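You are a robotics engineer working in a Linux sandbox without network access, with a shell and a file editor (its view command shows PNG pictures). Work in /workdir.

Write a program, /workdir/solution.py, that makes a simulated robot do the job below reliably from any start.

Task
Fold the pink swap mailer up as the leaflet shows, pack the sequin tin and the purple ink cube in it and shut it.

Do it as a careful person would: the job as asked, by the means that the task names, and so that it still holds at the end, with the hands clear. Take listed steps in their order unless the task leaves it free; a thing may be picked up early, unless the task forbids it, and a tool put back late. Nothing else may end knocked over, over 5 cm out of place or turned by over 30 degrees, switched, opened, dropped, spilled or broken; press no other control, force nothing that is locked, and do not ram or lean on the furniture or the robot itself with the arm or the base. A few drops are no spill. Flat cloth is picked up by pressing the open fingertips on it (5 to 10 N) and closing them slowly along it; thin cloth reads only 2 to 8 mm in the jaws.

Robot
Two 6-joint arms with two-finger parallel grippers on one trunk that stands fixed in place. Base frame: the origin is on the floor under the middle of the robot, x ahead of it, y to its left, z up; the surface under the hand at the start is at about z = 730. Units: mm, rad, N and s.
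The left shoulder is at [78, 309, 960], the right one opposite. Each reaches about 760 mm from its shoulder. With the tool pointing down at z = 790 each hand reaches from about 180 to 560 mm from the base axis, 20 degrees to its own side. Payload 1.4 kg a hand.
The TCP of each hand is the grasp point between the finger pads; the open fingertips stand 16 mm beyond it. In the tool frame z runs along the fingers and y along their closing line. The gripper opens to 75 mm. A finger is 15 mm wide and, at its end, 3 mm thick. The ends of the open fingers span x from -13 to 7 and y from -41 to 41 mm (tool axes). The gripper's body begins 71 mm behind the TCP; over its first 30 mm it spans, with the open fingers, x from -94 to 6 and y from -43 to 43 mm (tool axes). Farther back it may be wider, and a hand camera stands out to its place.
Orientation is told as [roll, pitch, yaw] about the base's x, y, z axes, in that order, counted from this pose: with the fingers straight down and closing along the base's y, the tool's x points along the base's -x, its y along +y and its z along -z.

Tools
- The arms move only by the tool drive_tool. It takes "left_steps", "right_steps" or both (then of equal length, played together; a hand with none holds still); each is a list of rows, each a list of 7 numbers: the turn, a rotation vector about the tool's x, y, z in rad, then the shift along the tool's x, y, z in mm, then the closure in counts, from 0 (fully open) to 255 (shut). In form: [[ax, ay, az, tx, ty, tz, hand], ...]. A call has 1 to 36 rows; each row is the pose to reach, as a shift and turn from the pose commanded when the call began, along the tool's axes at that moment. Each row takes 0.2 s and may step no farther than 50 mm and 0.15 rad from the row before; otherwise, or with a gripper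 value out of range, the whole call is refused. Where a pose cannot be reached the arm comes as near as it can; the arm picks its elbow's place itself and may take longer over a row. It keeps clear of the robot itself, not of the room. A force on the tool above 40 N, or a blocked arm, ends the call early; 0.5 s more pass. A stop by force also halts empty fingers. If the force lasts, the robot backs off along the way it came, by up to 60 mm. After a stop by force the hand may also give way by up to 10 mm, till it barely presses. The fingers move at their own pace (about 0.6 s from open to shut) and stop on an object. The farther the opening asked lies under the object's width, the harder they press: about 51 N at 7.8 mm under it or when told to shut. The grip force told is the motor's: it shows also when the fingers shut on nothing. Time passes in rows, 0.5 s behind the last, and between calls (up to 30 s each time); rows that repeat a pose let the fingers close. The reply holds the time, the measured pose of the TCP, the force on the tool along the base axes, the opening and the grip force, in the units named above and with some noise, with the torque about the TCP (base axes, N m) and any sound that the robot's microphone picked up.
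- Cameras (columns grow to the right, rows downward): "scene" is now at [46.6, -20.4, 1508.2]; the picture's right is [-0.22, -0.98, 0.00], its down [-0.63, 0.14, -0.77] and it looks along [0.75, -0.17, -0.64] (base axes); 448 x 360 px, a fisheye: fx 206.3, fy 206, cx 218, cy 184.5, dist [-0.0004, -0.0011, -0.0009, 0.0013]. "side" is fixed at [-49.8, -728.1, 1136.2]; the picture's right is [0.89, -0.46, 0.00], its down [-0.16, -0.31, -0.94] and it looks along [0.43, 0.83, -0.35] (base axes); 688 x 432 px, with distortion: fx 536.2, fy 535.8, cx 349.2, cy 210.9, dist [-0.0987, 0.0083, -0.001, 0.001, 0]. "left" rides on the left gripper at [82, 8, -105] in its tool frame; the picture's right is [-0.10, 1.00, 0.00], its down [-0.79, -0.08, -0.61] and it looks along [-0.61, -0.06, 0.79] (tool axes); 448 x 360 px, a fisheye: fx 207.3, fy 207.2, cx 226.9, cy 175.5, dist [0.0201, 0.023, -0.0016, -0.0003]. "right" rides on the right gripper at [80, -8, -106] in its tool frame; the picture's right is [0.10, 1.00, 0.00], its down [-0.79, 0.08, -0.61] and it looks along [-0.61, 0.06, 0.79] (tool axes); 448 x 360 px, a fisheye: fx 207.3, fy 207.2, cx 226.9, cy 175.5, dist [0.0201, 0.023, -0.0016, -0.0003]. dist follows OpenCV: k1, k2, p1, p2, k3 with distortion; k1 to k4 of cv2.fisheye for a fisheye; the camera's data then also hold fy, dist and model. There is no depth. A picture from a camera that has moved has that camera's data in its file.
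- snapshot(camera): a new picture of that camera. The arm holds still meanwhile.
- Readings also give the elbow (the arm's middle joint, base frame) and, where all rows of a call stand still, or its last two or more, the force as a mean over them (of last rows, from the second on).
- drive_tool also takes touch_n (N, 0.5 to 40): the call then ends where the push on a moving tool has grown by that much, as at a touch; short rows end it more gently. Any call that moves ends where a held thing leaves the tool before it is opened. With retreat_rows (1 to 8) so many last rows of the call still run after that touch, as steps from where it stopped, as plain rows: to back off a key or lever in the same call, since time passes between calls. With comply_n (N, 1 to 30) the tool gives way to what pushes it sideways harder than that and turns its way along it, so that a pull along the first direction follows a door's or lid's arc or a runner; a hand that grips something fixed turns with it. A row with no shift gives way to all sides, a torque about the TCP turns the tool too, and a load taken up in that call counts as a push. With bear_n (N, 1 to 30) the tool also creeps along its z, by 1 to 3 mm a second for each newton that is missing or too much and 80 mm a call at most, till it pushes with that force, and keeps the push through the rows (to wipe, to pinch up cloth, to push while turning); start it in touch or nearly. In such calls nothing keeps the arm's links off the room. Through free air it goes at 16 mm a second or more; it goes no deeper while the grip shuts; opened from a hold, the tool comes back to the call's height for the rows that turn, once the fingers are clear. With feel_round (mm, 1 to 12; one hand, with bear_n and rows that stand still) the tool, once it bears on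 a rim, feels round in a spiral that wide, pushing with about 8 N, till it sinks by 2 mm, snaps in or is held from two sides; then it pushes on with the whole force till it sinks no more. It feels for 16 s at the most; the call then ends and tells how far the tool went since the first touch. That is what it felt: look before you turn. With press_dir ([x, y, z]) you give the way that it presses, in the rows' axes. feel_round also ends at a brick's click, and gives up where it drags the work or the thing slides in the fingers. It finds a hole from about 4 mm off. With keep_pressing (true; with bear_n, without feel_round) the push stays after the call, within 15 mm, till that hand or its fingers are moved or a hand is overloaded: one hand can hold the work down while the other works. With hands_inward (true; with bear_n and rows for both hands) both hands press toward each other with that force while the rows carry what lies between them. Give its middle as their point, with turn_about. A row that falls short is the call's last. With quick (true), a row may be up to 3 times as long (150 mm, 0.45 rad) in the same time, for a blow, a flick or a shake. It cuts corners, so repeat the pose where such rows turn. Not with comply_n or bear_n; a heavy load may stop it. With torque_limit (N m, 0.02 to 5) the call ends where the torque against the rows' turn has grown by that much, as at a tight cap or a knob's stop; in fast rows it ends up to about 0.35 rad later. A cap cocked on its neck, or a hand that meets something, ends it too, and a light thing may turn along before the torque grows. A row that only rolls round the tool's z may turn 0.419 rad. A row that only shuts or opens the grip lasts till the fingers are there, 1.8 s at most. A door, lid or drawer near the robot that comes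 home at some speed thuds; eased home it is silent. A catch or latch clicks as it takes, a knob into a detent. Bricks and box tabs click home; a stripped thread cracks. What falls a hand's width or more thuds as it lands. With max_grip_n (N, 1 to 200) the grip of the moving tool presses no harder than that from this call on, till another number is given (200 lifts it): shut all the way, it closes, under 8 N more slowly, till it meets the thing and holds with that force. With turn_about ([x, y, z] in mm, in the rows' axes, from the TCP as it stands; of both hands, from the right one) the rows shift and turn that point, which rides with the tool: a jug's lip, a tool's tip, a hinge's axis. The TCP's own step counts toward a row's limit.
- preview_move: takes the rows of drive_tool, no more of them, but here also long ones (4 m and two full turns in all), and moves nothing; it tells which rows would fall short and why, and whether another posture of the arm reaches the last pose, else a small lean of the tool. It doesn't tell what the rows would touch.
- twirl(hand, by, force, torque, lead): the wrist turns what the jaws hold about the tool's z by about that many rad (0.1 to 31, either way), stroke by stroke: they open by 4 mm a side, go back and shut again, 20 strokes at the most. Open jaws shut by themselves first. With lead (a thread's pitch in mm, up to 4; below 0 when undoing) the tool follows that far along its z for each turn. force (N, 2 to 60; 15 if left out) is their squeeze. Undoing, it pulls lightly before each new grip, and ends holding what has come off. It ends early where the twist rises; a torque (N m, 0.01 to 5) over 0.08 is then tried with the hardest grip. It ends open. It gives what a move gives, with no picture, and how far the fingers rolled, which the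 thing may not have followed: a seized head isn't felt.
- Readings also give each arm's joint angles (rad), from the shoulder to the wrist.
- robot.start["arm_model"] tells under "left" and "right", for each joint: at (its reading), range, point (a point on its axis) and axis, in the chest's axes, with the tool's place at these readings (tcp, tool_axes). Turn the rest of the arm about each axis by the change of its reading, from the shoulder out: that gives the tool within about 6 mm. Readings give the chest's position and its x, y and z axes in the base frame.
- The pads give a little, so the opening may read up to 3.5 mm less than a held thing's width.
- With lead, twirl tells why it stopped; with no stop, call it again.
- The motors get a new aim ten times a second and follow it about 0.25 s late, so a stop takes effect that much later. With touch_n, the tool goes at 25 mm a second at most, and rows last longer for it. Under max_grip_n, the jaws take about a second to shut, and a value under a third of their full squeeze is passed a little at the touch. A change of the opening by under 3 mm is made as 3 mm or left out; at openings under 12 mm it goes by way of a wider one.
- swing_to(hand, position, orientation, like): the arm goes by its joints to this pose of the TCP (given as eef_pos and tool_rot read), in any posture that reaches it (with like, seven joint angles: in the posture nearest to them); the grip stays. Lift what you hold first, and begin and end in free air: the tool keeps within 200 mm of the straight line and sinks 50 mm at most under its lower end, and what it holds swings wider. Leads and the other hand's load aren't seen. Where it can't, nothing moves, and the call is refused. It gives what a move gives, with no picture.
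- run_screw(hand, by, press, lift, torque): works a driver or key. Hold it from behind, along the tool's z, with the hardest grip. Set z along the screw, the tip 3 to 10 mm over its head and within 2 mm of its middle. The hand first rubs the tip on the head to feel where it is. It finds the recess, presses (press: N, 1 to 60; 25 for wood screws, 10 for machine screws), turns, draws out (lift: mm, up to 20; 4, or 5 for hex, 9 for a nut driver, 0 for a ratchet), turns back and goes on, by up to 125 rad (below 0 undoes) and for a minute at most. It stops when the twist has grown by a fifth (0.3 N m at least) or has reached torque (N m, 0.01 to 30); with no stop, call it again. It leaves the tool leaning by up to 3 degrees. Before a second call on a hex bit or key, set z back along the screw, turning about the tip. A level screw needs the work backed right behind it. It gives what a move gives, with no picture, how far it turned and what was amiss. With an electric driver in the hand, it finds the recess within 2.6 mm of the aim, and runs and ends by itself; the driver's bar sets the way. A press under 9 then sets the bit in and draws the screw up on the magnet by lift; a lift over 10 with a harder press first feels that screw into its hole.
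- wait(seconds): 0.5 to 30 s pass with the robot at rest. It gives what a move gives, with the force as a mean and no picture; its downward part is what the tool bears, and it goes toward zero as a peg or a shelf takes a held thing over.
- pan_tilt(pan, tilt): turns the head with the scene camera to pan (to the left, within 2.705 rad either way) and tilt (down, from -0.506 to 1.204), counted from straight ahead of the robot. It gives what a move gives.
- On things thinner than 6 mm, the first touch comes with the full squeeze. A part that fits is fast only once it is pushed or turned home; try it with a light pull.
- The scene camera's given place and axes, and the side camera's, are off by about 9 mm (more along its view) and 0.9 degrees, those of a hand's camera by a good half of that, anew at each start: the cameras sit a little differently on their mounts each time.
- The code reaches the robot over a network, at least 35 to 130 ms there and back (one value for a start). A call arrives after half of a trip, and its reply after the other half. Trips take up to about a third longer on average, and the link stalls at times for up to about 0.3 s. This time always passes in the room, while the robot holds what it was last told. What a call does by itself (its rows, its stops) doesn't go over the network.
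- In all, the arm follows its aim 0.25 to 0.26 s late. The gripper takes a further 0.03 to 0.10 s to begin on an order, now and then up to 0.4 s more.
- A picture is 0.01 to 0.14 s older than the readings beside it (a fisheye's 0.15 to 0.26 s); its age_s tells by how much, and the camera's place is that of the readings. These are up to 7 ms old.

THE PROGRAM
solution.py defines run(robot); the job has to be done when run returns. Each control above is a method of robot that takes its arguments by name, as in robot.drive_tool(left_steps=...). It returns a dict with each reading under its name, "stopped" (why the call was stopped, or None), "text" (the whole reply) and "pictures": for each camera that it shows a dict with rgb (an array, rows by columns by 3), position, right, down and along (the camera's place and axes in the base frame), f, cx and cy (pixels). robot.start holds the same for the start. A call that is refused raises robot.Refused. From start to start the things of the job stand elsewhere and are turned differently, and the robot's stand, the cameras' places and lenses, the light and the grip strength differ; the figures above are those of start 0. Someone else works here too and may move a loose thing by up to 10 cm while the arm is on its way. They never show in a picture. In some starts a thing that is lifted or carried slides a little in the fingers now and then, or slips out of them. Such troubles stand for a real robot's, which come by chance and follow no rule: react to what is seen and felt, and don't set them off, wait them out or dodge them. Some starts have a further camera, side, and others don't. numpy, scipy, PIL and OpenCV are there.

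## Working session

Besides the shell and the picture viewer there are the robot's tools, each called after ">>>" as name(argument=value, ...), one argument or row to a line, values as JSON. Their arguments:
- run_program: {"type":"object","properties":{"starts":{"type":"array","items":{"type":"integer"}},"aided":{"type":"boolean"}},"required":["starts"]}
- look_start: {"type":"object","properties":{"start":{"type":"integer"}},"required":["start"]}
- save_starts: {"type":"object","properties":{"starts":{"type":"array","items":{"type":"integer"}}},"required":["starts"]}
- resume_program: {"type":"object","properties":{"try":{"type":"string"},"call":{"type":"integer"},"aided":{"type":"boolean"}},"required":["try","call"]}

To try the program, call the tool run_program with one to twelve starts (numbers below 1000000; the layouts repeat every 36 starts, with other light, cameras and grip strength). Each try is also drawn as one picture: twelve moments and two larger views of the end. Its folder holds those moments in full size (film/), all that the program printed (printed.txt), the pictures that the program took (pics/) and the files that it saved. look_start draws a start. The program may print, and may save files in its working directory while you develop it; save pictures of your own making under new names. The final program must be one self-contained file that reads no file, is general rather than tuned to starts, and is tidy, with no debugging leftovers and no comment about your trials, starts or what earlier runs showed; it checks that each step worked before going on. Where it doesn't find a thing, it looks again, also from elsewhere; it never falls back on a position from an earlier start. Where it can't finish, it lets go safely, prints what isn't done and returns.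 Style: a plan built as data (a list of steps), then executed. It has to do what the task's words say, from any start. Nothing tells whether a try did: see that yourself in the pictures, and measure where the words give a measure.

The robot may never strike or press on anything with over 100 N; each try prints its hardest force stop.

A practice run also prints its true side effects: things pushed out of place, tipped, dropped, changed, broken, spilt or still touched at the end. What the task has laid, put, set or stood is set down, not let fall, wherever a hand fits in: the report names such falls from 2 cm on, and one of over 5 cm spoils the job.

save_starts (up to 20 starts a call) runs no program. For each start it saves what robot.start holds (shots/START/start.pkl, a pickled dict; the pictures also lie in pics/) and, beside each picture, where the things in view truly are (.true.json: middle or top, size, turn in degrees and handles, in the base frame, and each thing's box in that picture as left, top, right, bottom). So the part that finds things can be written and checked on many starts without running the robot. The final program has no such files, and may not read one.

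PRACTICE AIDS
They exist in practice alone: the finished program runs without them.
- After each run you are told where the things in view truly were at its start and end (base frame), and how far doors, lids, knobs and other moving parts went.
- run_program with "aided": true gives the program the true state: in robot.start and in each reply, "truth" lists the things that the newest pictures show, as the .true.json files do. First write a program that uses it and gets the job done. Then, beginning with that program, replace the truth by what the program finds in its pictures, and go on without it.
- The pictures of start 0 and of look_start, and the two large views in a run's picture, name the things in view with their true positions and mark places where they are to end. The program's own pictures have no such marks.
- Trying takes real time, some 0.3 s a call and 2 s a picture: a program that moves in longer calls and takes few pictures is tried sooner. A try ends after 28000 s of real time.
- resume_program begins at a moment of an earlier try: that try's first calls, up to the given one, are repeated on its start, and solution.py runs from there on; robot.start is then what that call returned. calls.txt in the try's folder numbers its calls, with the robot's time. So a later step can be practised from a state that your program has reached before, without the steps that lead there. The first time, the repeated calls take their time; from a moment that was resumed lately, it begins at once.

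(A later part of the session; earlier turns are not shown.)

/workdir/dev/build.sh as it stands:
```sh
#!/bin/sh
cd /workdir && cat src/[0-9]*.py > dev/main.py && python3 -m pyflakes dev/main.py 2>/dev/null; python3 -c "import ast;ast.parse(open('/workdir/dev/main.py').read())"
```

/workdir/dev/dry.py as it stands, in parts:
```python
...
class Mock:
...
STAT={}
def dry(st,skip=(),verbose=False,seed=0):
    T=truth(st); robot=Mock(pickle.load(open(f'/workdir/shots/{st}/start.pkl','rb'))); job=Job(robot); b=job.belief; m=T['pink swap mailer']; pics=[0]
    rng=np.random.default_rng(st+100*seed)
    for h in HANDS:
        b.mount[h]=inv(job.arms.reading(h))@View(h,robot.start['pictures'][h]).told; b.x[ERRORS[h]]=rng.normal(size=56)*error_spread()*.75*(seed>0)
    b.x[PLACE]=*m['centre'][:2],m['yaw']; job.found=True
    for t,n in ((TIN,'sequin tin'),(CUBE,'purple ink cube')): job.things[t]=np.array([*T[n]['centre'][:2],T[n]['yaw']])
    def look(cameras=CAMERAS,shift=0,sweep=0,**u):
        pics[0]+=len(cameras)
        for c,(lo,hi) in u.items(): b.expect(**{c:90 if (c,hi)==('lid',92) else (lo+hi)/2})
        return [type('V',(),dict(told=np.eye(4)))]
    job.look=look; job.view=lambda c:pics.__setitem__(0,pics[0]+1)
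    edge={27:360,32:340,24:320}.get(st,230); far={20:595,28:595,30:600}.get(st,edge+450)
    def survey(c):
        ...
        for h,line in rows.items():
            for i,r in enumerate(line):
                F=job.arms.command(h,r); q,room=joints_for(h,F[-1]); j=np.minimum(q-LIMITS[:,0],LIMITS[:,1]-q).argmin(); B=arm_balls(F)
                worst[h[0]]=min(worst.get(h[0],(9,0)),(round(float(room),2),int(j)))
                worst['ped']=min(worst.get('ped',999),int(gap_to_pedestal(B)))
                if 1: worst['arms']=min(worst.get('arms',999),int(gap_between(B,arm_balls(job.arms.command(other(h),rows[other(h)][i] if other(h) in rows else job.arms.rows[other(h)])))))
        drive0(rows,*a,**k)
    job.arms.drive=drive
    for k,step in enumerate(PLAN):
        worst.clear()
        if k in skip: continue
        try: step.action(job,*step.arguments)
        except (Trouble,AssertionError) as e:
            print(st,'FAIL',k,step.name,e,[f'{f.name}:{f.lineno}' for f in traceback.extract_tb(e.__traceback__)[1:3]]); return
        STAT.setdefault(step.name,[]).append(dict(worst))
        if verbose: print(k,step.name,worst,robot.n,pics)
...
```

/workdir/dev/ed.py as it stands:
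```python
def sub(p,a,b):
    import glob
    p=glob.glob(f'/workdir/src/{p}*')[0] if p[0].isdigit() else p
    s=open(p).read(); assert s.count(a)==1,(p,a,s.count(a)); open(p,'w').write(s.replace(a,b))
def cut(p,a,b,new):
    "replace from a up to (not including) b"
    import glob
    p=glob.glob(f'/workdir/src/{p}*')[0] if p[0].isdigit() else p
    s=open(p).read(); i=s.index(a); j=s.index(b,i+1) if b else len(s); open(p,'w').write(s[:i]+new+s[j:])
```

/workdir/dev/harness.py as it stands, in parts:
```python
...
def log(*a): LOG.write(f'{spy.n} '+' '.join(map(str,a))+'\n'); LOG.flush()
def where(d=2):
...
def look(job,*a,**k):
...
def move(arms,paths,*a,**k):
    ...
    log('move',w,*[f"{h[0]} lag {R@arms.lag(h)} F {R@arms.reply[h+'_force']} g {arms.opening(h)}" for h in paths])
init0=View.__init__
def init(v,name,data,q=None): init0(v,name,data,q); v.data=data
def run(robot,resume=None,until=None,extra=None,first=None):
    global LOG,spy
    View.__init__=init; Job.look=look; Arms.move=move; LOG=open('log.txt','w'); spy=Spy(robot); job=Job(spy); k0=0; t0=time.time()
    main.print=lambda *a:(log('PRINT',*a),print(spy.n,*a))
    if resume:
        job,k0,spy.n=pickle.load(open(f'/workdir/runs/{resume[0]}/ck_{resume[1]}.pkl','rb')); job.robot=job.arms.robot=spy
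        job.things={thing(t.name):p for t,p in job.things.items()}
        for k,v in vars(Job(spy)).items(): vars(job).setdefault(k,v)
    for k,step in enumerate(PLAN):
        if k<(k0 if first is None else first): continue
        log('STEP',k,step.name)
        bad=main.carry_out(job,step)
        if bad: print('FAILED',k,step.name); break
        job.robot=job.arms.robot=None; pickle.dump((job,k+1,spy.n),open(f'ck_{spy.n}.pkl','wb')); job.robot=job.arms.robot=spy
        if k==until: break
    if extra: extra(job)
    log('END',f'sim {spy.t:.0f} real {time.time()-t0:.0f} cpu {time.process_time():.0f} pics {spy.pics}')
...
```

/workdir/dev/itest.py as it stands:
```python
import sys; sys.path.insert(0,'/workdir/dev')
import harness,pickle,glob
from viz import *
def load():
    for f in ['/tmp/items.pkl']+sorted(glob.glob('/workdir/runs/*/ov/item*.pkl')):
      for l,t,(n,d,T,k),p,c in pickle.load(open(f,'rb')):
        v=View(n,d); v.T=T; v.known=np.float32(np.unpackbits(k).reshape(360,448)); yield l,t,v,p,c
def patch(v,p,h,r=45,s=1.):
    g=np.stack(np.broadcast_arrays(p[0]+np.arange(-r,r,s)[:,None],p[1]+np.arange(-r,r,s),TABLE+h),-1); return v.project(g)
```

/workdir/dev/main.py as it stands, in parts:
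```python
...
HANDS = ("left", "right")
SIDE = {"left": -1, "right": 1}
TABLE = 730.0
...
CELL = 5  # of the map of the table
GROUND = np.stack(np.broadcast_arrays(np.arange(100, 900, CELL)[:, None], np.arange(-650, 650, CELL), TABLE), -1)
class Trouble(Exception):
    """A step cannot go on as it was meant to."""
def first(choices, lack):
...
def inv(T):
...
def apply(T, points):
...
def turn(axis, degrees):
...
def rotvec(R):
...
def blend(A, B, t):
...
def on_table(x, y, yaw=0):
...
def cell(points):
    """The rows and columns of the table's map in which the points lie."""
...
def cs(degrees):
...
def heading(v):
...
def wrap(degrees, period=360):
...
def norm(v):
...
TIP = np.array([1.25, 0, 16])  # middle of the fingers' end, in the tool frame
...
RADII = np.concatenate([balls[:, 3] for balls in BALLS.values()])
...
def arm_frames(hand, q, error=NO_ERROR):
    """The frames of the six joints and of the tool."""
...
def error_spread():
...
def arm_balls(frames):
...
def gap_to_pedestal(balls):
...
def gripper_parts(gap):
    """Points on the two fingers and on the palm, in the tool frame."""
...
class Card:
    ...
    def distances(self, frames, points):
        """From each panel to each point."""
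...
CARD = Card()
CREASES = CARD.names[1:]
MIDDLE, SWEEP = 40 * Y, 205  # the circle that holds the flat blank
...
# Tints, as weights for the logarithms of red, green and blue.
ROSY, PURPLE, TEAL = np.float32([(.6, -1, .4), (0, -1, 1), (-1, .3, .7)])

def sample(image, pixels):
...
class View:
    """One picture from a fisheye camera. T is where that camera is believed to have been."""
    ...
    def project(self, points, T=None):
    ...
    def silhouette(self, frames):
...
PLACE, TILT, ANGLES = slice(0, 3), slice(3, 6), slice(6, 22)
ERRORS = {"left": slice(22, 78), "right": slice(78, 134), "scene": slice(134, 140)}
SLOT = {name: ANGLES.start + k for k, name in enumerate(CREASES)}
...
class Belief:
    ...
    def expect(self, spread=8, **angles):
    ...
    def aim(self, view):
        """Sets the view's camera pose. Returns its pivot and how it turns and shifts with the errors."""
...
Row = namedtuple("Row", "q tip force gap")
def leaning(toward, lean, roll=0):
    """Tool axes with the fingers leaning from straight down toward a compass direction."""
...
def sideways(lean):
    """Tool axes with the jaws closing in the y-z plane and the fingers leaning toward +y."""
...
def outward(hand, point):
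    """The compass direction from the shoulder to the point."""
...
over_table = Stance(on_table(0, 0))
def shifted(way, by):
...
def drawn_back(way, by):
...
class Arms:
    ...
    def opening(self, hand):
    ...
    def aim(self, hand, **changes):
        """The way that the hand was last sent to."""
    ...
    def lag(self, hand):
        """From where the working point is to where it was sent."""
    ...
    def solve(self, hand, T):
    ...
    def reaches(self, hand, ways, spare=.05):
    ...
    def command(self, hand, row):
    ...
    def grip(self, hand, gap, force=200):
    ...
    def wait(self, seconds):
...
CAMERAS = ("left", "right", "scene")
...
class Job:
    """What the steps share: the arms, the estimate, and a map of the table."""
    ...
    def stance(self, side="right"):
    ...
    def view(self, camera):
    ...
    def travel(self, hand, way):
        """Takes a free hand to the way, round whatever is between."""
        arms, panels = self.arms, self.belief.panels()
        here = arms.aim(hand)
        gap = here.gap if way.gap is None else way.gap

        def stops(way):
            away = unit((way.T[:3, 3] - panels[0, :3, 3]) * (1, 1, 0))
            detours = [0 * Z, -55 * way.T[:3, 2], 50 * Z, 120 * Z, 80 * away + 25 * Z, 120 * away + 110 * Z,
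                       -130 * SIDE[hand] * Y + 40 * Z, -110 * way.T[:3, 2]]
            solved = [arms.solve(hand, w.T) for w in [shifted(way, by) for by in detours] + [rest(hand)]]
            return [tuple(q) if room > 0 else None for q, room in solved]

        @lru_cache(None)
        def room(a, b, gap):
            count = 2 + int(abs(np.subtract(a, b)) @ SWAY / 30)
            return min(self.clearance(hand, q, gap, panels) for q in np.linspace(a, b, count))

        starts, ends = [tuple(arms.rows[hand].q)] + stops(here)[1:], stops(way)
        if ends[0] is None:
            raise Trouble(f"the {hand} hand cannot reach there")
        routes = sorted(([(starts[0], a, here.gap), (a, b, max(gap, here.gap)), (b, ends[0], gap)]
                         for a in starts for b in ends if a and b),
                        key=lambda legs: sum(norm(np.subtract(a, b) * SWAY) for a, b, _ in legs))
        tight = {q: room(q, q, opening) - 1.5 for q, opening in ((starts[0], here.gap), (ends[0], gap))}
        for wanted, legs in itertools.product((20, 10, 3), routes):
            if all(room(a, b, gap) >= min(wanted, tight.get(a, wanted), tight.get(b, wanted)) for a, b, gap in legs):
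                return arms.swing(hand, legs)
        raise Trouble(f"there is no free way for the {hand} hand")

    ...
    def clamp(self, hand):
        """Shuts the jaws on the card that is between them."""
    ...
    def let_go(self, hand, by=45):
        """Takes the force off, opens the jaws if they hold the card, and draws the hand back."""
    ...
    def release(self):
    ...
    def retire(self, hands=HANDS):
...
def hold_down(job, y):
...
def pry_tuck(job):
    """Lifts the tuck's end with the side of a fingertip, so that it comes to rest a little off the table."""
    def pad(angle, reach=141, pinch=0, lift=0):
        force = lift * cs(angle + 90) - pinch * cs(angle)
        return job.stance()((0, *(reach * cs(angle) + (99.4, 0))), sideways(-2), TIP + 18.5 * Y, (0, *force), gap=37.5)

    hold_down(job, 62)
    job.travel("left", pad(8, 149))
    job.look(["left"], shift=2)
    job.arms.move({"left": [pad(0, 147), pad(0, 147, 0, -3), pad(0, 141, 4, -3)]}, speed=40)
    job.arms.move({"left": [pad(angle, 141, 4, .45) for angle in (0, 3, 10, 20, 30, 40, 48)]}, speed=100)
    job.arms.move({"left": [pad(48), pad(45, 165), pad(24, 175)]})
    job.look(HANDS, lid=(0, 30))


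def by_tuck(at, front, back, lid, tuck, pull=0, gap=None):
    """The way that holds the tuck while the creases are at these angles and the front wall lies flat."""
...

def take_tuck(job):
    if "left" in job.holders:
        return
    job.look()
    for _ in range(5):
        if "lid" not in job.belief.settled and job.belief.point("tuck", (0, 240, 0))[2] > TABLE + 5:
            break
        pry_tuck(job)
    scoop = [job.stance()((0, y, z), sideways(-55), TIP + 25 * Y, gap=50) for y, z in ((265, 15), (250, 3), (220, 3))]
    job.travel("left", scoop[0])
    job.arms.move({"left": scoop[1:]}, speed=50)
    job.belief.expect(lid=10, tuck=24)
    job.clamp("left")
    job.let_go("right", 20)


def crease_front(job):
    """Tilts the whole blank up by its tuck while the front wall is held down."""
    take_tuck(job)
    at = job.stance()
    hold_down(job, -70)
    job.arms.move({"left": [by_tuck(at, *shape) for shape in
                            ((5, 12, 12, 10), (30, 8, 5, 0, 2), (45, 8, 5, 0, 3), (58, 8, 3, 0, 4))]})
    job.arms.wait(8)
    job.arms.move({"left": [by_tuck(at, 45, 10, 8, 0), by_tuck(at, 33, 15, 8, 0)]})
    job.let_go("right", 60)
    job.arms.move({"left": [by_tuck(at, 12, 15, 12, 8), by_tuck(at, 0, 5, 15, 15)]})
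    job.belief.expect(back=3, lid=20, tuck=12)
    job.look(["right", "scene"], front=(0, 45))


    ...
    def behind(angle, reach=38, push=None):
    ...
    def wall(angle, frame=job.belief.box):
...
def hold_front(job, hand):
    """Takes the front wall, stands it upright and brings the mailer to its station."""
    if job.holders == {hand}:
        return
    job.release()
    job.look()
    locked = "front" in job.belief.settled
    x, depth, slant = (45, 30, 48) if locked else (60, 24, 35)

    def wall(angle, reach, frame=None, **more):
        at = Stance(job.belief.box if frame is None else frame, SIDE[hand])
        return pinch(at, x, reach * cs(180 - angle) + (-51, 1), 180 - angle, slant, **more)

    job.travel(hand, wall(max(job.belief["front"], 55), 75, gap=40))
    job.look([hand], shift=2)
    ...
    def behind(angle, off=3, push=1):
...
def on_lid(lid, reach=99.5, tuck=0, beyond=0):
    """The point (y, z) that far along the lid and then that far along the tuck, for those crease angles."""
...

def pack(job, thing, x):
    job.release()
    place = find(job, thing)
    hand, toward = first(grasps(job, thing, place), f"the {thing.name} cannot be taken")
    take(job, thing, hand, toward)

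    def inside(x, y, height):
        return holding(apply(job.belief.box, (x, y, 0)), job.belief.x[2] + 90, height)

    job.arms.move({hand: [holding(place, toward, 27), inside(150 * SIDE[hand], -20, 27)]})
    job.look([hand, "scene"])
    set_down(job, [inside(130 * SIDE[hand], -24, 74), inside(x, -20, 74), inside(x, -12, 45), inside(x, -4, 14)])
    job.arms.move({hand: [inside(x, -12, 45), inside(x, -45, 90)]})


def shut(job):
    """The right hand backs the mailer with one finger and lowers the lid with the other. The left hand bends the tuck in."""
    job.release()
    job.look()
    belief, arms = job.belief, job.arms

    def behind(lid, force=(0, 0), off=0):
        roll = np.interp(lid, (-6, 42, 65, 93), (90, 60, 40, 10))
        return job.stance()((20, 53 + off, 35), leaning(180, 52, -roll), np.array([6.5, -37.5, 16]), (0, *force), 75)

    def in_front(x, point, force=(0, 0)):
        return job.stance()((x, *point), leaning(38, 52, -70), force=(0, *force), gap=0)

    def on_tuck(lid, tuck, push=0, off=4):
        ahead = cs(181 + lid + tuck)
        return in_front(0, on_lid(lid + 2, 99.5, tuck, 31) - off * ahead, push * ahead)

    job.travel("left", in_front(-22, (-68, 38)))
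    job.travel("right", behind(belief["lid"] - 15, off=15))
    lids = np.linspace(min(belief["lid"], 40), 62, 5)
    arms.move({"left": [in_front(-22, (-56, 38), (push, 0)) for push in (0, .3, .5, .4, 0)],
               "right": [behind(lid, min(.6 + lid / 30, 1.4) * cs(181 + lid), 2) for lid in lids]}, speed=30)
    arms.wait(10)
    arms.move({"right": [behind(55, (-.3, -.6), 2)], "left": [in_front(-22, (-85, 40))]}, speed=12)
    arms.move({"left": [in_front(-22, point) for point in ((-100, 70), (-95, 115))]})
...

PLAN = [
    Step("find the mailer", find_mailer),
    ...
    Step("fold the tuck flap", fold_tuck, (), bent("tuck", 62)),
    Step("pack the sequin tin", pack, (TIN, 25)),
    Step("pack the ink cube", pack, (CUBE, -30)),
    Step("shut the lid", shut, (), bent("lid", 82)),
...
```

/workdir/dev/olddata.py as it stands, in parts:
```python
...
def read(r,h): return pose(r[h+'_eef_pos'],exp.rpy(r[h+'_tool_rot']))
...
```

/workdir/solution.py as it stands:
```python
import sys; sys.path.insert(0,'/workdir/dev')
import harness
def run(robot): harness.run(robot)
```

```bash
cd /workdir && cat > src/45_things.py <<'E'
# A pattern that a thing's top makes in one tint, the contrast below which it is noise, and if only sharp detail counts.
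Cue = namedtuple("Cue", "pattern tint contrast sharp")


class Thing:
    """Something to pack. It is told by the patterns on its top."""
    FINE, WINDOW = 4, (43, 43)  # pixels to a cell of the map, and of a pattern

    def __init__(self, name, width, height, square, *cues):
        self.name, self.width, self.height, self.square, self.cues = name, width, height, square, cues
        self.yaws = np.arange(15) * (6 if square else 12)

    def match(self, cue, tint):
        """How like the cue the tint is, for each yaw and each place."""
        def filtered(image):
            return cv2.GaussianBlur(image, (0, 0), 1.2) - cue.sharp * cv2.GaussianBlur(image, (0, 0), 3)

        tint, steps = filtered(tint), (np.indices(self.WINDOW) - self.WINDOW[0] // 2) * CELL / self.FINE
        spread = np.sqrt(abs(cv2.blur(tint ** 2, self.WINDOW) - cv2.blur(tint, self.WINDOW) ** 2) + cue.contrast ** 2)
        shapes = [filtered(np.float32(cue.pattern(*abs(np.tensordot(turn(Z, -yaw)[:2, :2], steps, 1)))))
                  for yaw in self.yaws]
        return np.array([cv2.filter2D(tint, -1, (s - s.mean()) / s.std() / s.size) for s in shapes]) / spread

    def sightings(self, view, cells):
        """The likeliest places among those cells of the map: likeness (up to 1) and (x, y, yaw)."""
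        ground = cv2.resize(GROUND + self.height * Z, None, fx=self.FINE, fy=self.FINE)
        pixels = view.project(ground)
        known, scores = sample(view.known, pixels), 0
        share = cv2.blur(known, self.WINDOW)
        for cue in self.cues:
            tint = known * sample(view.logs @ cue.tint, pixels)
            scores += self.match(cue, tint + (1 - known) * cv2.blur(tint, self.WINDOW) / (share + 1e-3))
        score = scores.max(0) / len(self.cues) * (share > .6) * np.kron(cells, np.ones((self.FINE, self.FINE)))
        for _ in range(3):
            i, j = np.unravel_index(score.argmax(), score.shape)
            yield score[i, j], np.array([*ground[i, j, :2], self.yaws[scores[:, i, j].argmax()]])
            score *= norm(ground - ground[i, j]) > self.width


TIN = Thing("sequin tin", 48, 18, False,
            Cue(lambda x, y: (np.hypot(x, y) < 22.5) - 1.8 * (x < 16) * (y < 6), TEAL, .012, False),
            Cue(lambda x, y: (abs(np.hypot(x, y) - 23.2) < 1.1) + .8 * (x < 16) * (y < 6), RED, .01, True))
CUBE = Thing("ink cube", 33, 15, True, Cue(lambda x, y: np.maximum(x, y) < 17, PURPLE, .12, False))


E
cat > src/82_things.py <<'E'
# ---------------------------------------------------------------- steps: the tin and the cube

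Grasp = namedtuple("Grasp", "hand toward lean")
PACKING_LEAN = 40  # keeps the gripper's body off the open lid


def holding(place, grasp, height=12.5, gap=None):
    return over_table((*place[:2], height), leaning(grasp.toward, grasp.lean), np.array([0, 0, 9]), gap=gap)


def grasps(job, thing, place, leans=(PACKING_LEAN, 25, 10), spare=.1):
    """The grasps with which the thing can be taken there, the easiest first."""
    panels = job.belief.panels()
    directions = wrap(place[2] + np.arange(0, 360, 90 if thing.square else 15))
    for lean, hand in itertools.product(leans, sorted(HANDS, key=lambda hand: SIDE[hand] * place[1])):
        for toward in directions[np.argsort(abs(wrap(directions - outward(hand, place))))]:
            grasp = Grasp(hand, toward, lean)
            if job.arms.reaches(hand, [holding(place, grasp, height) for height in (12, 60)], spare):
                body = apply(holding(place, grasp).T, np.vstack(gripper_parts(75)))
                raised = body[body[:, 2] > TABLE + 10]
                if job.headroom[cell(body)].min() > 5 and CARD.distances(panels, raised).min() > 4:
                    yield grasp


def whereabouts(job, thing):
    """Where the thing may be: where it was last seen, then by new pictures from more and more places."""
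    def likely(cameras, count):
        seen = [each for camera in cameras for each in thing.sightings(job.view(camera), job.headroom > 0)]
        seen.sort(key=lambda each: -each[0] - .15 * (job.inland[cell(each[1])] > 0))
        return [place for score, place in seen[:count] if score > .22]

    if thing in job.things:
        yield job.things[thing]
    job.retire()
    yield from likely(CAMERAS, 4)
    for x, hand in itertools.product((470, 330), HANDS):
        job.travel(hand, over_table((x, -220 * SIDE[hand], 170), leaning(0, 0), gap=75))
        yield from likely([hand], 1)
        job.retire()


def find(job, thing):
    """Goes to the thing till the hand's own camera shows it under the fingers."""
    for place in whereabouts(job, thing):
        for _ in range(4):
            grasp = next(grasps(job, thing, place), None)
            if grasp is None:
                break
            steep = holding(place, grasp._replace(lean=14), 60, 75)
            job.travel(grasp.hand, steep if job.arms.reaches(grasp.hand, [steep], .3) else holding(place, grasp, 60, 75))
            score, seen = next(thing.sightings(job.view(grasp.hand), norm(GROUND[..., :2] - place[:2]) < 130))
            if score < .44:
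                break
            job.things[thing] = seen
            if norm(seen[:2] - place[:2]) < 15:
                return seen
            place = seen
    raise Trouble(f"the {thing.name} is not found within reach")


def take(job, thing, grasp):
    way = holding(job.things[thing], grasp, gap=75)
    job.travel(grasp.hand, shifted(way, 30 * Z))
    job.arms.move({grasp.hand: [way]}, speed=60, hold=2)
    if not thing.height < job.arms.grip(grasp.hand, 0, 15) < 1.2 * thing.width:
        job.arms.grip(grasp.hand, 75)
        raise Trouble(f"the {thing.name} is not in the jaws")
    job.load = grasp.hand, thing


def set_down(job, ways):
    """Carries the load through the ways and stands it at the last."""
    hand, thing = job.load
    job.arms.move({hand: ways[:-1]})
    job.arms.move({hand: [ways[-1], ways[-1]._replace(force=-2 * Z), ways[-1]]}, speed=45, hold=1)
    job.arms.grip(hand, job.arms.opening(hand) + 9)
    job.load, job.things[thing] = None, np.r_[apply(ways[-1].T, ways[-1].tip)[:2], heading(ways[-1].T[:3, 2])]


def passage(job, thing, hand, start, end):
    """Ways close over the table from start to end, straight or bowed, that keep the load off the other things."""
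    panels = job.belief.panels()
    for bow in (0, 50, -50, 100):
        ways = [shifted(start._replace(T=blend(start.T, end.T, t)), 4 * t * (1 - t) * bow * X) for t in np.linspace(0, 1, 9)]
        track = np.array([apply(way.T, way.tip) for way in ways[1:]])
        if (job.arms.reaches(hand, ways) and CARD.distances(panels, track + 15 * Z).min() > 36
                and all(norm(track[:, :2] - at[:2]).min() > 60 for each, at in job.things.items() if each is not thing)):
            return ways
    return None


def move_to_clear(job, thing, clear):
    """Stands the thing at the nearest place that is clear by that map, and from which it can be packed."""
    place = job.things[thing]
    merit = np.minimum.reduce([clear, job.inland - 50, job.headroom - 70]).clip(max=15)
    merit -= norm(GROUND[..., :2] - place[:2]) / 15
    choices = list(itertools.islice(grasps(job, thing, place), 2))

    def moves():
        for spot, grasp in itertools.product(GROUND.reshape(-1, 3)[np.argsort(-merit, axis=None)[:4000:7]], choices):
            for there in itertools.islice(grasps(job, thing, (*spot[:2], outward(grasp.hand, spot)), [grasp.lean], .2), 1):
                if there.hand == grasp.hand and any(grasps(job, thing, (*spot[:2], there.toward), [PACKING_LEAN], .2)):
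                    ways = passage(job, thing, grasp.hand, holding(place, grasp, 27), holding(spot, there, 27))
                    if ways:
                        yield grasp, ways + [holding(spot, there)]

    grasp, ways = first(moves(), f"there is no free place for the {thing.name}")
    take(job, thing, grasp)
    set_down(job, ways)
    job.let_go(grasp.hand)


def put_aside(job, thing):
    """Stands the thing clear of where the blank and the hands will pass, if it is not there already."""
    track = np.linspace(apply(job.belief.box, MIDDLE), apply(on_table(*job.bench), MIDDLE), 12)
    clear = np.minimum(norm(GROUND[:, :, None] - track).min(2) - SWEEP - 40,
                       280 * (norm((GROUND[..., :2] - (job.bench[0] + 15, 10)) / (250, 305)) - 1))
    if clear[cell(find(job, thing))] < 0:
        move_to_clear(job, thing, clear)
    job.retire()


E
cat > /tmp/e1.py <<'E'
import sys; sys.path.insert(0,'/workdir/dev')
from ed import *
sub('40','ROSY, PURPLE, TEAL = np.float32([(.6, -1, .4), (0, -1, 1), (-1, .3, .7)])','RED, ROSY, PURPLE, TEAL = np.float32([(1, 0, 0), (.6, -1, .4), (0, -1, 1), (-1, .3, .7)])')
sub('70','''        here = arms.aim(hand)
        gap =''','''        if arms.aim(hand).force.any():
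            self.let_go(hand, 20)
        here = arms.aim(hand)
        gap =''')
sub('84','''    hold_down(job, 62)
    job.travel("left", pad(8, 149))''','''    job.travel("left", pad(8, 149))''')
cut('84','def take_tuck','def crease_front','''def take_tuck(job):
    """Takes the tuck in the left hand: in the air if it stands high, else with one finger sliding in under it."""
    def height():
        return job.belief.point("tuck", (0, 240, 0))[2] - TABLE

    if "left" in job.holders:
        return
    job.look()
    if height() < 14:
        hold_down(job, 62)
        for _ in range(6):
            pry_tuck(job)
            if height() > 8:
                break
    if height() > 35:
        back, lid = job.belief["back"], job.belief["lid"]
        held = by_tuck(job.stance(), 0, back, lid, max(job.belief["tuck"], 35 - back - lid), gap=50)
        ways = [drawn_back(held, 65), held]
    else:
        ways = [job.stance()((0, y, z), sideways(-55), TIP + 25 * Y, (0, -push / 3, -push), 50)
                for y, z, push in ((268, 15, 0), (256, 3, 1.5), (232, 3, 1.5), (220, 3, 0))]
    job.travel("left", ways[0])
    job.arms.move({"left": ways[1:]}, speed=50)
    if norm(job.arms.lag("left")) > 12:
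        raise Trouble("the finger has not got under the tuck")
    job.belief.expect(lid=max(job.belief["lid"], 10), tuck=15)
    job.clamp("left")


''')
cut('88','def pack','def shut','''def pack(job, thing, x):
    """Carries the thing low to the mailer's side, lifts it over the wall there and stands it inside at x."""
    def inside(x, y, height):
        return holding(apply(job.belief.box, (x, y, 0)), Grasp(None, job.belief.x[2] + 90, PACKING_LEAN), height)

    def fetches():
        place = find(job, thing)
        for grasp in grasps(job, thing, place, [PACKING_LEAN]):
            ways = passage(job, thing, grasp.hand, holding(place, grasp, 27), inside(150 * SIDE[grasp.hand], -20, 27))
            if ways:
                yield grasp, ways

    job.release()
    fetch = next(fetches(), None)
    if fetch is None:
        move_to_clear(job, thing, 40 - norm(abs(GROUND[..., :2]) - (job.station[0] + 40, 230)))
    grasp, ways = fetch or first(fetches(), f"the {thing.name} cannot be taken")
    take(job, thing, grasp)
    job.arms.move({grasp.hand: ways})
    job.look([grasp.hand, "scene"])
    set_down(job, [inside(130 * SIDE[grasp.hand], -28, 74), inside(x, -24, 74), inside(x, -12, 45), inside(x, -4, 14)])
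    job.arms.move({grasp.hand: [inside(x, -12, 45), inside(x, -45, 90)]})


def close_wings(job):
    """Nudges both wings inward at once: one that leans out would land on the side wall."""
    def beside(hand, x, push=0):
        point = on_lid(job.belief["lid"], 66, 90, 27)
        return job.stance(hand)((x, *point), leaning(150, 40), force=-push * X, gap=0)

    for hand in HANDS:
        job.travel(hand, beside(hand, 100))
    job.arms.move({hand: [beside(hand, 66 - 2 * job.attempt, .5)] for hand in HANDS}, speed=40, hold=8)
    job.arms.move({hand: [beside(hand, 115)] for hand in HANDS}, speed=60)
    job.look(HANDS, shift=3, left_wing=(80, 115), right_wing=(80, 115))


''')
sub('88','''    job.release()
    job.look()
    belief, arms = job.belief, job.arms
''','''    belief, arms = job.belief, job.arms
    job.release()
    job.look()
    if (abs(wrap(belief.x[PLACE] - job.station)) > (16, 30, 10)).any() and belief["lid"] < 25:
        hold_front(job, "left")
        job.release()
        job.look()
    if job.inland[cell(apply(belief.box, -25 * Y))] < 20:
        raise Trouble("the mailer is too near the table's edge")
    if belief["lid"] < 20:
        close_wings(job)
''')
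sub('88','''    arms.wait(10)
''','''    if norm(arms.lag("right")) > 15:
        arms.move({"right": [behind(-20, off=10)]}, speed=30)
        raise Trouble("the lid is caught")
    arms.wait(10)
''')
sub('99','''PLAN = [''','''def packed(thing):
    def check(job):
        job.retire()
        views = job.look()
        floor = (abs(apply(inv(job.belief.box), GROUND)[..., :2]) < (62, 36)).all(2)
        return max(next(thing.sightings(view, floor))[0] for view in views) > .25
    return check


PLAN = [''')
sub('99','pack, (TIN, 25))','pack, (TIN, 25), packed(TIN), 4)')
sub('99','pack, (CUBE, -30))','pack, (CUBE, -28), packed(CUBE), 4)')
sub('dev/harness.py','''init0=View''','''sight0=Thing.sightings
def sight(t,v,cells):
    R=list(sight0(t,v,cells)); tr=spy.T.get({TIN:'sequin tin',CUBE:'purple ink cube'}[t])
    log('see',where(),t.name,v.name[0],*[f'{s:.2f}{p.round()}' for s,p in R[:2]],'true',tr and (tr['centre'],tr['tilt']))
    if tr: os.makedirs('ov',exist_ok=True); pickle.dump([(f'{spy.n}{v.name[0]}',t,(v.name,v.data,v.T,np.packbits(v.known>0)),np.array(tr['centre'][:2]),cells)],open(f'ov/item{spy.n}{v.name[0]}.pkl','wb'))
    return iter(R)
init0=View''')
sub('dev/harness.py','View.__init__=init;','View.__init__=init; Thing.sightings=sight;')
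E
python3 /tmp/e1.py && sh dev/build.sh && cat > /tmp/t7.py <<'E'
import sys; sys.path.insert(0,'/workdir/dev')
from itest import *
for f in ['075_start1/ov/0402','075_start3/ov/0485','074_start0/ov/0417','075_start4/ov/0421','075_start4/ov/0443','075_start1/ov/0393','075_start3/ov/0476','075_start1/ov/0420']:
    b,V,*_=pickle.load(open(f'/workdir/runs/{f}.pkl','rb')); out=[]
    if '0420' in f: b.x[PLACE]=360,8,-115
    floor=(abs(apply(inv(b.box),GROUND)[...,:2])<(62,36)).all(2)
    for n,q,d,k in V:
        v=View(n,d,q); v.known=np.float32(np.unpackbits(k).reshape(360,448)); b.aim(v)
        for t in (TIN,CUBE):
            s,p=next(t.sightings(v,floor)); out.append(f'{t.name[-3:]}-{n[0]} {s:.2f} {apply(inv(b.box),(*p[:2],0))[:2].round().astype(int).tolist()}')
    print(f[4:],' '.join(sorted(out)))
E
python3 /tmp/t7.py
```

```text
Traceback (most recent call last):
  File "/tmp/t7.py", line 6, in <module>
    floor=(abs(apply(inv(b.box),GROUND)[...,:2])<(62,36)).all(2)
                         ^^^^^
AttributeError: 'bytes' object has no attribute 'box'
```

```bash
cd /workdir && sed -i "s/; out=\[\]/; out=[]; b=pickle.loads(b)/" /tmp/t7.py && python3 /tmp/t7.py
```

```text
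start1/ov/0402 tin-l 0.28 [23, 0] tin-r 0.28 [20, -1] tin-s 0.31 [21, -3] ube-l 0.71 [-15, -2] ube-r 0.61 [-27, -3] ube-s 0.65 [-29, -3]
start3/ov/0485 tin-l 0.26 [30, -5] tin-r 0.22 [19, -2] tin-s 0.25 [24, -5] ube-l 0.70 [-17, -3] ube-r 0.61 [-30, -5] ube-s 0.66 [-31, -5]
start0/ov/0417 tin-l 0.28 [24, -3] tin-r 0.24 [-20, -8] tin-s 0.31 [21, -8] ube-l 0.71 [-16, -3] ube-r 0.58 [-27, -6] ube-s 0.58 [-27, -7]
start4/ov/0421 tin-l 0.17 [24, 1] tin-r 0.16 [-23, -20] tin-s 0.19 [4, -20] ube-l 0.19 [-21, -17] ube-r 0.20 [24, -16] ube-s 0.17 [-60, -24]
start4/ov/0443 tin-l 0.18 [27, 9] tin-r 0.16 [-26, -20] tin-s 0.18 [2, -17] ube-l 0.18 [-21, -16] ube-r 0.19 [23, -16] ube-s 0.18 [-61, -23]
start1/ov/0393 tin-l 0.25 [2, 33] tin-s 0.30 [22, -3] ube-l 0.05 [-61, 38] ube-s 0.22 [63, -19]
start3/ov/0476 tin-l 0.27 [2, 36] tin-s 0.24 [26, -3] ube-l 0.07 [-59, 35] ube-s 0.19 [60, -22]
start1/ov/0420 tin-l 0.21 [10, 5] tin-r 0.22 [24, -24] tin-s 0.26 [23, -26] ube-l 0.34 [-18, -9] ube-r 0.60 [-41, -36] ube-s 0.58 [-28, -26]
```

```bash
cd /workdir && python3 - <<'E'
s=open('/tmp/t7.py').read(); i=s.index("        for t in (TIN")
s=s[:i]+'''        for t,w in ((TIN,-ROSY),(CUBE,PURPLE)):
            a=v.logs@w; a-=np.median(a[v.silhouette(b.panels())>0]); px=v.project(GROUND+t.height*Z); m=cv2.erode(sample(a*v.known,px),np.ones((4,4)))*floor
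            out.append(f'{t.name[-3:]}-{n[0]} {m.max():.2f}')
    print(f[4:],' '.join(sorted(out)))
'''
open('/tmp/t8.py','w').write(s)
E
python3 /tmp/t8.py
```

```text
start1/ov/0402 tin-l 0.27 tin-r 0.26 tin-s 0.27 ube-l 0.38 ube-r 0.42 ube-s 0.36
start3/ov/0485 tin-l 0.26 tin-r 0.24 tin-s 0.24 ube-l 0.35 ube-r 0.39 ube-s 0.35
start0/ov/0417 tin-l 0.24 tin-r 0.20 tin-s 0.23 ube-l 0.37 ube-r 0.33 ube-s 0.24
start4/ov/0421 tin-l 0.03 tin-r 0.04 tin-s 0.02 ube-l 0.07 ube-r 0.08 ube-s 0.02
start4/ov/0443 tin-l 0.07 tin-r 0.05 tin-s 0.04 ube-l 0.08 ube-r 0.08 ube-s 0.03
start1/ov/0393 tin-l 0.02 tin-s 0.25 ube-l 0.00 ube-s 0.05
start3/ov/0476 tin-l 0.02 tin-s 0.25 ube-l -0.00 ube-s 0.05
start1/ov/0420 tin-l 0.25 tin-r 0.23 tin-s 0.26 ube-l 0.08 ube-r 0.47 ube-s 0.19
```

```bash
cd /workdir && cat > /tmp/e2.py <<'E'
import sys; sys.path.insert(0,'/workdir/dev')
from ed import *
sub('45','''It is told by the patterns on its top."""''','''It is told by the patterns on its top, and from the card by its tint."""''')
sub('45','''height, square, *cues):
        self.name, self.width, self.height, self.square, self.cues = name, width, height, square, cues
        self.yaws = np.arange(15) * (6 if square else 12)
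''','''height, square, tint, *cues):
        self.name, self.width, self.height, self.square = name, width, height, square
        self.tint, self.cues, self.yaws = tint, cues, np.arange(15) * (6 if square else 12)
''')
sub('45','48, 18, False,','48, 18, False, -ROSY,')
sub('45','15, True, Cue','15, True, PURPLE, Cue')
cut('99','def packed','PLAN = [','''def packed(thing):
    def shown(view, belief):
        tint = view.logs @ thing.tint
        tint = view.known * (tint - cv2.mean(tint, view.silhouette(belief.panels()) * (view.known > 0))[0])
        patches = cv2.erode(sample(tint, view.project(GROUND + thing.height * Z)), np.ones((4, 4)))
        return patches[(abs(apply(inv(belief.box), GROUND)[..., :2]) < (62, 36)).all(2)].max() > .14

    def check(job):
        job.retire()
        return any(shown(view, job.belief) for view in job.look())
    return check


''')
sub('dev/dry.py',"**{c:90 if (c,hi)==('lid',92) else (lo+hi)/2}","**{c:90 if (c,hi)==('lid',92) else 5 if (c,hi)==('lid',30) else (lo+hi)/2}")
E
python3 /tmp/e2.py && sh dev/build.sh && (time python3 dev/dry.py "range(0,36,2)" 1 q > /tmp/d0.txt 2>&1 & time python3 dev/dry.py "range(1,36,2)" 1 q s > /tmp/d1.txt 2>&1; wait); cat /tmp/d0.txt /tmp/d1.txt | cut -c1-200
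```

```text
7 FAIL 24 shut the lid an arm would come too near the robot itself ['shut:1617', 'move:805']
13 FAIL 24 shut the lid an arm would come too near the robot itself ['shut:1626', 'move:805']
19 FAIL 24 shut the lid an arm would come too near the robot itself ['shut:1626', 'move:805']
find the mailer {'l': [(0.06, 3)], 'r': [(0.12, 3)], 'ped': [106, 109, 110], 'arms': [100, 108, 119]}
choose a place to work {}
stand the ink cube aside {'l': [(0.1, 5)], 'ped': [20, 28, 48], 'arms': [351, 433, 480]}
stand the sequin tin aside {'r': [(0.16, 2)], 'ped': [23, 27, 28], 'arms': [372, 427, 443]}
lay the blank out {'l': [(0.39, 3)], 'r': [(0.42, 3)], 'ped': [7, 15, 16], 'arms': [62, 62, 64]}
crease the front wall {'l': [(0.21, 3)], 'r': [(0.77, 2)], 'ped': [34, 51, 52], 'arms': [7, 14, 17]}
crease the back wall {'l': [(0.07, 3)], 'r': [(0.77, 2)], 'ped': [83, 89, 89], 'arms': [25, 26, 27]}
raise the back wall {'l': [(0.41, 3)], 'r': [(0.5, 4)], 'ped': [74, 75, 76], 'arms': [60, 61, 70]}
raise the front wall and turn it {'l': [(0.39, 3)], 'r': [(0.17, 5)], 'ped': [31, 41, 41], 'arms': [176, 176, 176]}
fold the right back ear in {'l': [(0.39, 3)], 'r': [(0.17, 5)], 'ped': [4, 10, 10], 'arms': [29, 35, 42]}
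fold the right front ear in {'r': [(0.45, 2)], 'ped': [17, 33, 39], 'arms': [21, 37, 43]}
roll the right side wall over an {'l': [(0.88, 2)], 'r': [(0.51, 4)], 'ped': [41, 47, 49], 'arms': [25, 28, 36]}
fold the left back ear in {'l': [(0.39, 3)], 'r': [(0.42, 3)], 'ped': [42, 50, 52], 'arms': [36, 45, 46]}
fold the left front ear in {'l': [(0.43, 2)], 'ped': [20, 23, 25], 'arms': [36, 53, 54]}
roll the left side wall over and {'l': [(0.53, 2)], 'r': [(0.69, 4)], 'ped': [40, 46, 53], 'arms': [17, 24, 32]}
fold the right wing {'l': [(0.24, 3)], 'r': [(0.42, 3)], 'ped': [40, 46, 53], 'arms': [9, 25, 30]}
fold the left wing {'l': [(0.27, 3)], 'r': [(0.25, 3)], 'ped': [100, 100, 100], 'arms': [22, 24, 30]}
fold the tuck flap {'l': [(0.39, 3)], 'r': [(0.15, 3)], 'ped': [71, 78, 90], 'arms': [25, 43, 44]}
pack the sequin tin {'l': [(0.39, 3)], 'r': [(0.25, 2)], 'ped': [16, 21, 21], 'arms': [65, 85, 90]}
pack the ink cube {'l': [(0.1, 5)], 'r': [(0.42, 3)], 'ped': [16, 16, 21], 'arms': [281, 282, 283]}
shut the lid {'l': [(0.25, 2)], 'r': [(0.42, 3)], 'ped': [5, 17, 19], 'arms': [18, 23, 23]}
real	2m42.336s
user	2m41.117s
sys	0m0.387s

real	2m44.464s
user	2m42.907s
sys	0m0.296s
```

```bash
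cd /workdir && python3 - <<'E'
import sys; sys.path.insert(0,'/workdir/dev')
from ed import *
sub('dev/dry.py','def dry(st,skip=(),verbose=False,seed=0):','def dry(st,skip=(),verbose=False,seed=0,preset=None):')
sub('dev/dry.py','''    for k,step in enumerate(PLAN):
        worst.clear()''','''    if preset: survey(0); preset(job)
    for k,step in enumerate(PLAN):
        worst.clear()''')
sub('dev/dry.py',"else (lo+hi)/2})\n","else (lo+hi)/2})\n        if u.get('lid')==(25,65): b.x[0]-=24; b.x[SLOT['lid']]=38\n")
E
cat > /tmp/t9.py <<'E'
import sys; sys.path.insert(0,'/workdir/dev')
from dry import *
import io,contextlib
for x,y,yaw in eval(sys.argv[1]):
    def preset(job):
        b=job.belief; job.station=np.array([x,y,yaw]); b.x[PLACE]=job.station; job.things={}
        b.expect(**dict(dict.fromkeys(CREASES,89),lid=-12,tuck=73,left_wing=95,right_wing=95))
    STAT.clear(); o=io.StringIO()
    with contextlib.redirect_stdout(o):
        for s in range(24): dry(s,range(24),False,2,preset)
    L=STAT['shut the lid']; print(x,y,yaw,'fails',24-len(L),{k:sorted(w[k] for w in L if k in w)[:2+2*(len(k)>1)] for k in ('l','r','ped','arms')},set(l.split('lid')[1][:45]+l[-26:-13] for l in o.getvalue().splitlines()))
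E
python3 /tmp/t9.py "[(425,0,-90),(450,0,-90),(465,0,-90)]" & python3 /tmp/t9.py "[(450,-25,-90),(450,0,-100),(450,25,-90)]"; wait
```

```text
425 0 -90 fails 0 {'l': [(0.08, 3), (0.1, 3)], 'r': [(0.07, 3), (0.09, 3)], 'ped': [6, 8, 11, 13], 'arms': [9, 12, 16, 21]} set()
450 0 -90 fails 0 {'l': [(0.08, 3), (0.1, 3)], 'r': [(0.07, 3), (0.09, 3)], 'ped': [22, 32, 36, 36], 'arms': [9, 12, 16, 19]} set()
465 0 -90 fails 0 {'l': [(0.08, 3), (0.1, 3)], 'r': [(0.02, 2), (0.02, 2)], 'ped': [28, 43, 44, 44], 'arms': [9, 12, 16, 18]} set()
450 -25 -90 fails 0 {'l': [(0.08, 3), (0.1, 3)], 'r': [(0.07, 3), (0.09, 3)], 'ped': [22, 30, 35, 37], 'arms': [8, 12, 16, 21]} set()
450 0 -100 fails 0 {'l': [(0.08, 3), (0.1, 3)], 'r': [(0.07, 3), (0.09, 3)], 'ped': [32, 40, 42, 43], 'arms': [13, 13, 16, 20]} set()
450 25 -90 fails 0 {'l': [(0.08, 3), (0.1, 3)], 'r': [(0.07, 3), (0.09, 3)], 'ped': [22, 33, 34, 36], 'arms': [10, 12, 16, 17]} set()
```

```bash
cd /workdir && sed -n '1617p;1626,1627p' dev/main.py; sed -i 's/for s in range(24): dry(s,range(24),False,2,preset)/for s in range(24): dry(s,range(24),False,1,preset)/' /tmp/t9.py; sed -i "s/print(st,'FAIL',k,step.name,e,/print(st,'FAIL',k,step.name,e,worst,/" dev/dry.py; sed -i "s/set(l.split('lid')\[1\]\[:45\]+l\[-26:-13\] for/set(l[-55:-13] for/" /tmp/t9.py; python3 /tmp/t9.py "[(425,0,-90),(448,0,-90)]" & python3 /tmp/t9.py "[(448,0,-98),(448,0,-82)]"; wait
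```

```text
    arms.move({"left": [in_front(-22, point) for point in ((-100, 70), (-95, 115))]})
    arms.move({"left": [on_tuck(58, 115, 1.8), on_tuck(63, 115, 1.8)],
               "right": [behind(60, (-1.6, -1.4)), behind(75, (-1.6, -2))]}, speed=25)
448 0 -98 fails 1 {'l': [(0.1, 3), (0.11, 3)], 'r': [(0.07, 3), (0.09, 3)], 'ped': [35, 37, 40, 40], 'arms': [5, 14, 19, 19]} {", 'arms': -4, 'r': (0.31, 3)} ['shut:1626'"}
448 0 -82 fails 19 {'l': [(0.13, 3), (0.25, 3)], 'r': [(0.02, 2), (0.05, 2)], 'ped': [24, 32, 35, 40], 'arms': [21, 26, 48, 56]} {"'arms': 68, 'r': (0.27, 3)} ['shut:1608', ", "'arms': 57, 'r': (0.13, 3)} ['shut:1608', ", "'arms': 70, 'l': (0.14, 3)} ['shut:1608', ", "3, 'arms': 2, 'r': (0.07, 2)} ['shut:1626'", "0, 'arms': 3, 'r': (0.12, 3)} ['shut:1626'", "'arms': 73, 'l': (0.18, 3)} ['shut:1608', ", "'arms': 45, 'l': (0.28, 3)} ['shut:1608', ", "'arms': 85, 'r': (0.21, 3)} ['shut:1608', ", " 'arms': 72, 'r': (0.3, 3)} ['shut:1608', ", "'arms': 65, 'r': (0.16, 3)} ['shut:1608', ", "'arms': 49, 'r': (0.31, 3)} ['shut:1608', ", "'arms': 97, 'r': (0.13, 3)} ['shut:1608', ", " 'arms': 42, 'r': (0.2, 3)} ['shut:1608', ", "'arms': 77, 'l': (0.22, 3)} ['shut:1608', ", "'arms': 57, 'l': (0.27, 3)} ['shut:1608', ", "'arms': 69, 'r': (0.12, 3)} ['shut:1608', ", " 'arms': 52, 'l': (0.3, 3)} ['shut:1608', ", "'arms': 64, 'r': (0.27, 3)} ['shut:1608', ", "'arms': 66, 'r': (0.07, 3)} ['shut:1608', "}
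425 0 -90 fails 2 {'l': [(0.1, 3), (0.11, 3)], 'r': [(0.07, 3), (0.09, 3)], 'ped': [8, 11, 21, 22], 'arms': [12, 16, 19, 23]} {", 'arms': -3, 'r': (0.31, 3)} ['shut:1626'", "5, 'arms': 3, 'r': (0.12, 3)} ['shut:1626'"}
448 0 -90 fails 2 {'l': [(0.1, 3), (0.11, 3)], 'r': [(0.07, 3), (0.09, 3)], 'ped': [31, 31, 32, 33], 'arms': [13, 16, 18, 23]} {"5, 'arms': 3, 'r': (0.12, 3)} ['shut:1626'", ", 'arms': -4, 'r': (0.31, 3)} ['shut:1626'"}
```

```bash
cd /workdir && cat > /tmp/t10.py <<'E'
import sys; sys.path.insert(0,'/workdir/dev')
from dry import *
job=Job(Mock(pickle.load(open('/workdir/shots/0/start.pkl','rb')))); b=job.belief; A=job.arms
def test(x=445,yaw=-90,L=(38,52,-70),R=(180,52),xl=0,xr=20,show=False):
    def behind(lid,force=(0,0),off=0):
        roll=np.interp(lid,(-6,42,65,93),(90,60,40,10)); return job.stance()((xr,53+off,35),leaning(*R,-roll),np.array([6.5,-37.5,16]),(0,*force),75)
    def on_tuck(lid,tuck,push=0,off=4):
        ahead=cs(181+lid+tuck); return job.stance()((xl,*(on_lid(lid+2,99.5,tuck,31)-off*ahead)),leaning(*L),force=(0,*push*ahead),gap=0)
    def cmd(h,w): q,r=A.solve(h,w.T); return arm_balls(A.command(h,Row(q,w.tip,w.force,0))),r
    out=[]
    for s in range(60):
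        rng=np.random.default_rng(s)
        for h in HANDS: b.x[ERRORS[h]]=rng.normal(size=56)*error_spread()*.75*(s>0)
        b.x[PLACE]=x,0,yaw; r0=cmd('right',behind(-27,off=15))[1]
        b.x[PLACE]=x-24,0,yaw+4
        (l,rl),(r,rr)=cmd('left',on_tuck(63,115,1.8)),cmd('right',behind(75,(-1.6,-2)))
        G=norm(l[:,None]-r)-RADII-RADII[:,None]
        if s==0 and show: print([(np.unravel_index(i,G.shape),G.flat[i].round()) for i in np.argsort(G,axis=None)[:5]].__repr__().replace('np.int64','').replace('np.float64',''))
        out.append((G.min(),min(gap_to_pedestal(l),gap_to_pedestal(cmd('left',job.stance()((-22,-100,70),leaning(*L)))[0])),100*min(r0,rr),100*rl))
    out=np.array(out); print(x,yaw,L,R,xl,xr,'nominal',out[0].round(),'5%',np.percentile(out,4,0).round())
test(show=True); test(yaw=-98); test(yaw=-98,L=(38,52,-40),show=True); test(yaw=-98,L=(38,52,-100),show=True); test(yaw=-98,L=(25,52,-70)); test(yaw=-98,L=(38,60,-70)); test(yaw=-98,xl=-10); test(yaw=-98,xl=-20,xr=0);test(yaw=-105)
import glob
for f in sorted(glob.glob('runs/075*/ck_44.pkl'))+['runs/068_start0/ck_412.pkl']:
    j=pickle.load(open(f,'rb'))[0]; b.x[22:]=j.belief.x[22:]; b.x[PLACE]=421,0,-90
    w=[job.stance()((0,-60,70),leaning(38,52,-70)),job.stance()((20,20,70),leaning(180,52,-30))]
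    d=[arm_frames(h,A.solve(h,x.T)[0])[-1][:3,3]-x.T[:3,3] for h,x in zip(HANDS,w)]; print(f[5:15],(d[0]-d[1]).round(),end='; ')
E
sed -i 's/^from dry import \*/from dry import *\nimport harness/' /tmp/t10.py; python3 /tmp/t10.py
```

```text
[(((0), (1)), (38.0)), (((0), (0)), (39.0)), (((0), (2)), (47.0)), (((1), (1)), (54.0)), (((1), (2)), (57.0))]
445 -90 (38, 52, -70) (180, 52) 0 20 nominal [38. 25. 54. 58.] 5% [13.  7. 41. 52.]
445 -98 (38, 52, -70) (180, 52) 0 20 nominal [38. 29. 74. 54.] 5% [18.  9. 65. 49.]
[(((0), (1)), (37.0)), (((0), (0)), (39.0)), (((0), (2)), (45.0)), (((1), (1)), (52.0)), (((1), (2)), (53.0))]
445 -98 (38, 52, -40) (180, 52) 0 20 nominal [37. 61. 74. 61.] 5% [16. 40. 65. 55.]
[(((0), (1)), (39.0)), (((0), (0)), (40.0)), (((0), (2)), (47.0)), (((1), (1)), (56.0)), (((1), (0)), (59.0))]
445 -98 (38, 52, -100) (180, 52) 0 20 nominal [39. 22. 74. 19.] 5% [18.  2. 65.  5.]
445 -98 (25, 52, -70) (180, 52) 0 20 nominal [36. 34. 74. 50.] 5% [17. 13. 65. 36.]
445 -98 (38, 60, -70) (180, 52) 0 20 nominal [39. 23. 74. 46.] 5% [20.  6. 65. 35.]
445 -98 (38, 52, -70) (180, 52) -10 20 nominal [44. 29. 74. 52.] 5% [22.  9. 65. 46.]
445 -98 (38, 52, -70) (180, 52) -20 0 nominal [38. 29. 75. 49.] 5% [18.  9. 66. 43.]
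445 -105 (38, 52, -70) (180, 52) 0 20 nominal [39. 35. 80. 54.] 5% [17. 14. 71. 46.]
075_start1 [ 1. -2. -4.]; 075_start2 [ 15.   9. -26.]; 075_start3 [ 3.  3. -5.]; 075_start4 [  2. -13.  -1.]; 075_start5 [ 4. -5. -6.]; 075_start6 [ 5. -9. -5.]; 068_start0 [ -2. -11.   6.]; 
```

```bash
cd /workdir && grep -n "preview_move" -B6 runs/020*/solution.py | cut -c1-200 | head -30; grep -n "def row" -A4 runs/020*/solution.py | cut -c1-200
```

```text
16-        Ts=[pose(T0[:3,3]+d*k*7,T0[:3,:3]) for k in range(34)]; q=K['right'].at; Q=[]
17-        for T in Ts:
18-            q,e=K['right'].ik(T,q)
19-            if e>.5: break
20-            Q.append(q)
21-        if len(Q)<20: return 0
22:        r=robot.preview_move(right_steps=[[*rotvec((D:=inv(cmd['right'])@T)[:3,:3]),*D[:3,3],g] for T in Ts[:len(Q)]])
```

```bash
cd /workdir && cat > solution.py <<'E'
import sys; sys.path.insert(0,'/workdir/dev')
from viz import *
def run(robot):
    job=Job(robot); A=job.arms; job.belief.x[PLACE]=421,0,-90
    job.retire()
    for gap in (75,0):
        R=job.stance()((20,53,135),leaning(180,52,-30),np.array([6.5,-37.5,16]),gap=gap); job.travel('right',R); A.grip('right',gap)
        for name,tip in (('toe',(1,37.5,14)),('mid',(1,0,14))):
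            p=apply(inv(job.belief.box)@A.sent['right'],tip)
            job.travel('left',job.stance()(p+(0,-100,0),leaning(38,52,-70),gap=0))
            W=[job.stance()(p+(0,-d,0),leaning(38,52,-70)).T for d in range(70,0,-2)]
            r=robot.preview_move(left_steps=[[*rotvec((D:=inv(A.sent['left'])@T)[:3,:3]),*D[:3,3],255] for T in W])
            print(gap,name,[str(v)[:160] for k,v in r.items() if 'short' in k])
E
```

```text
(no output)
```

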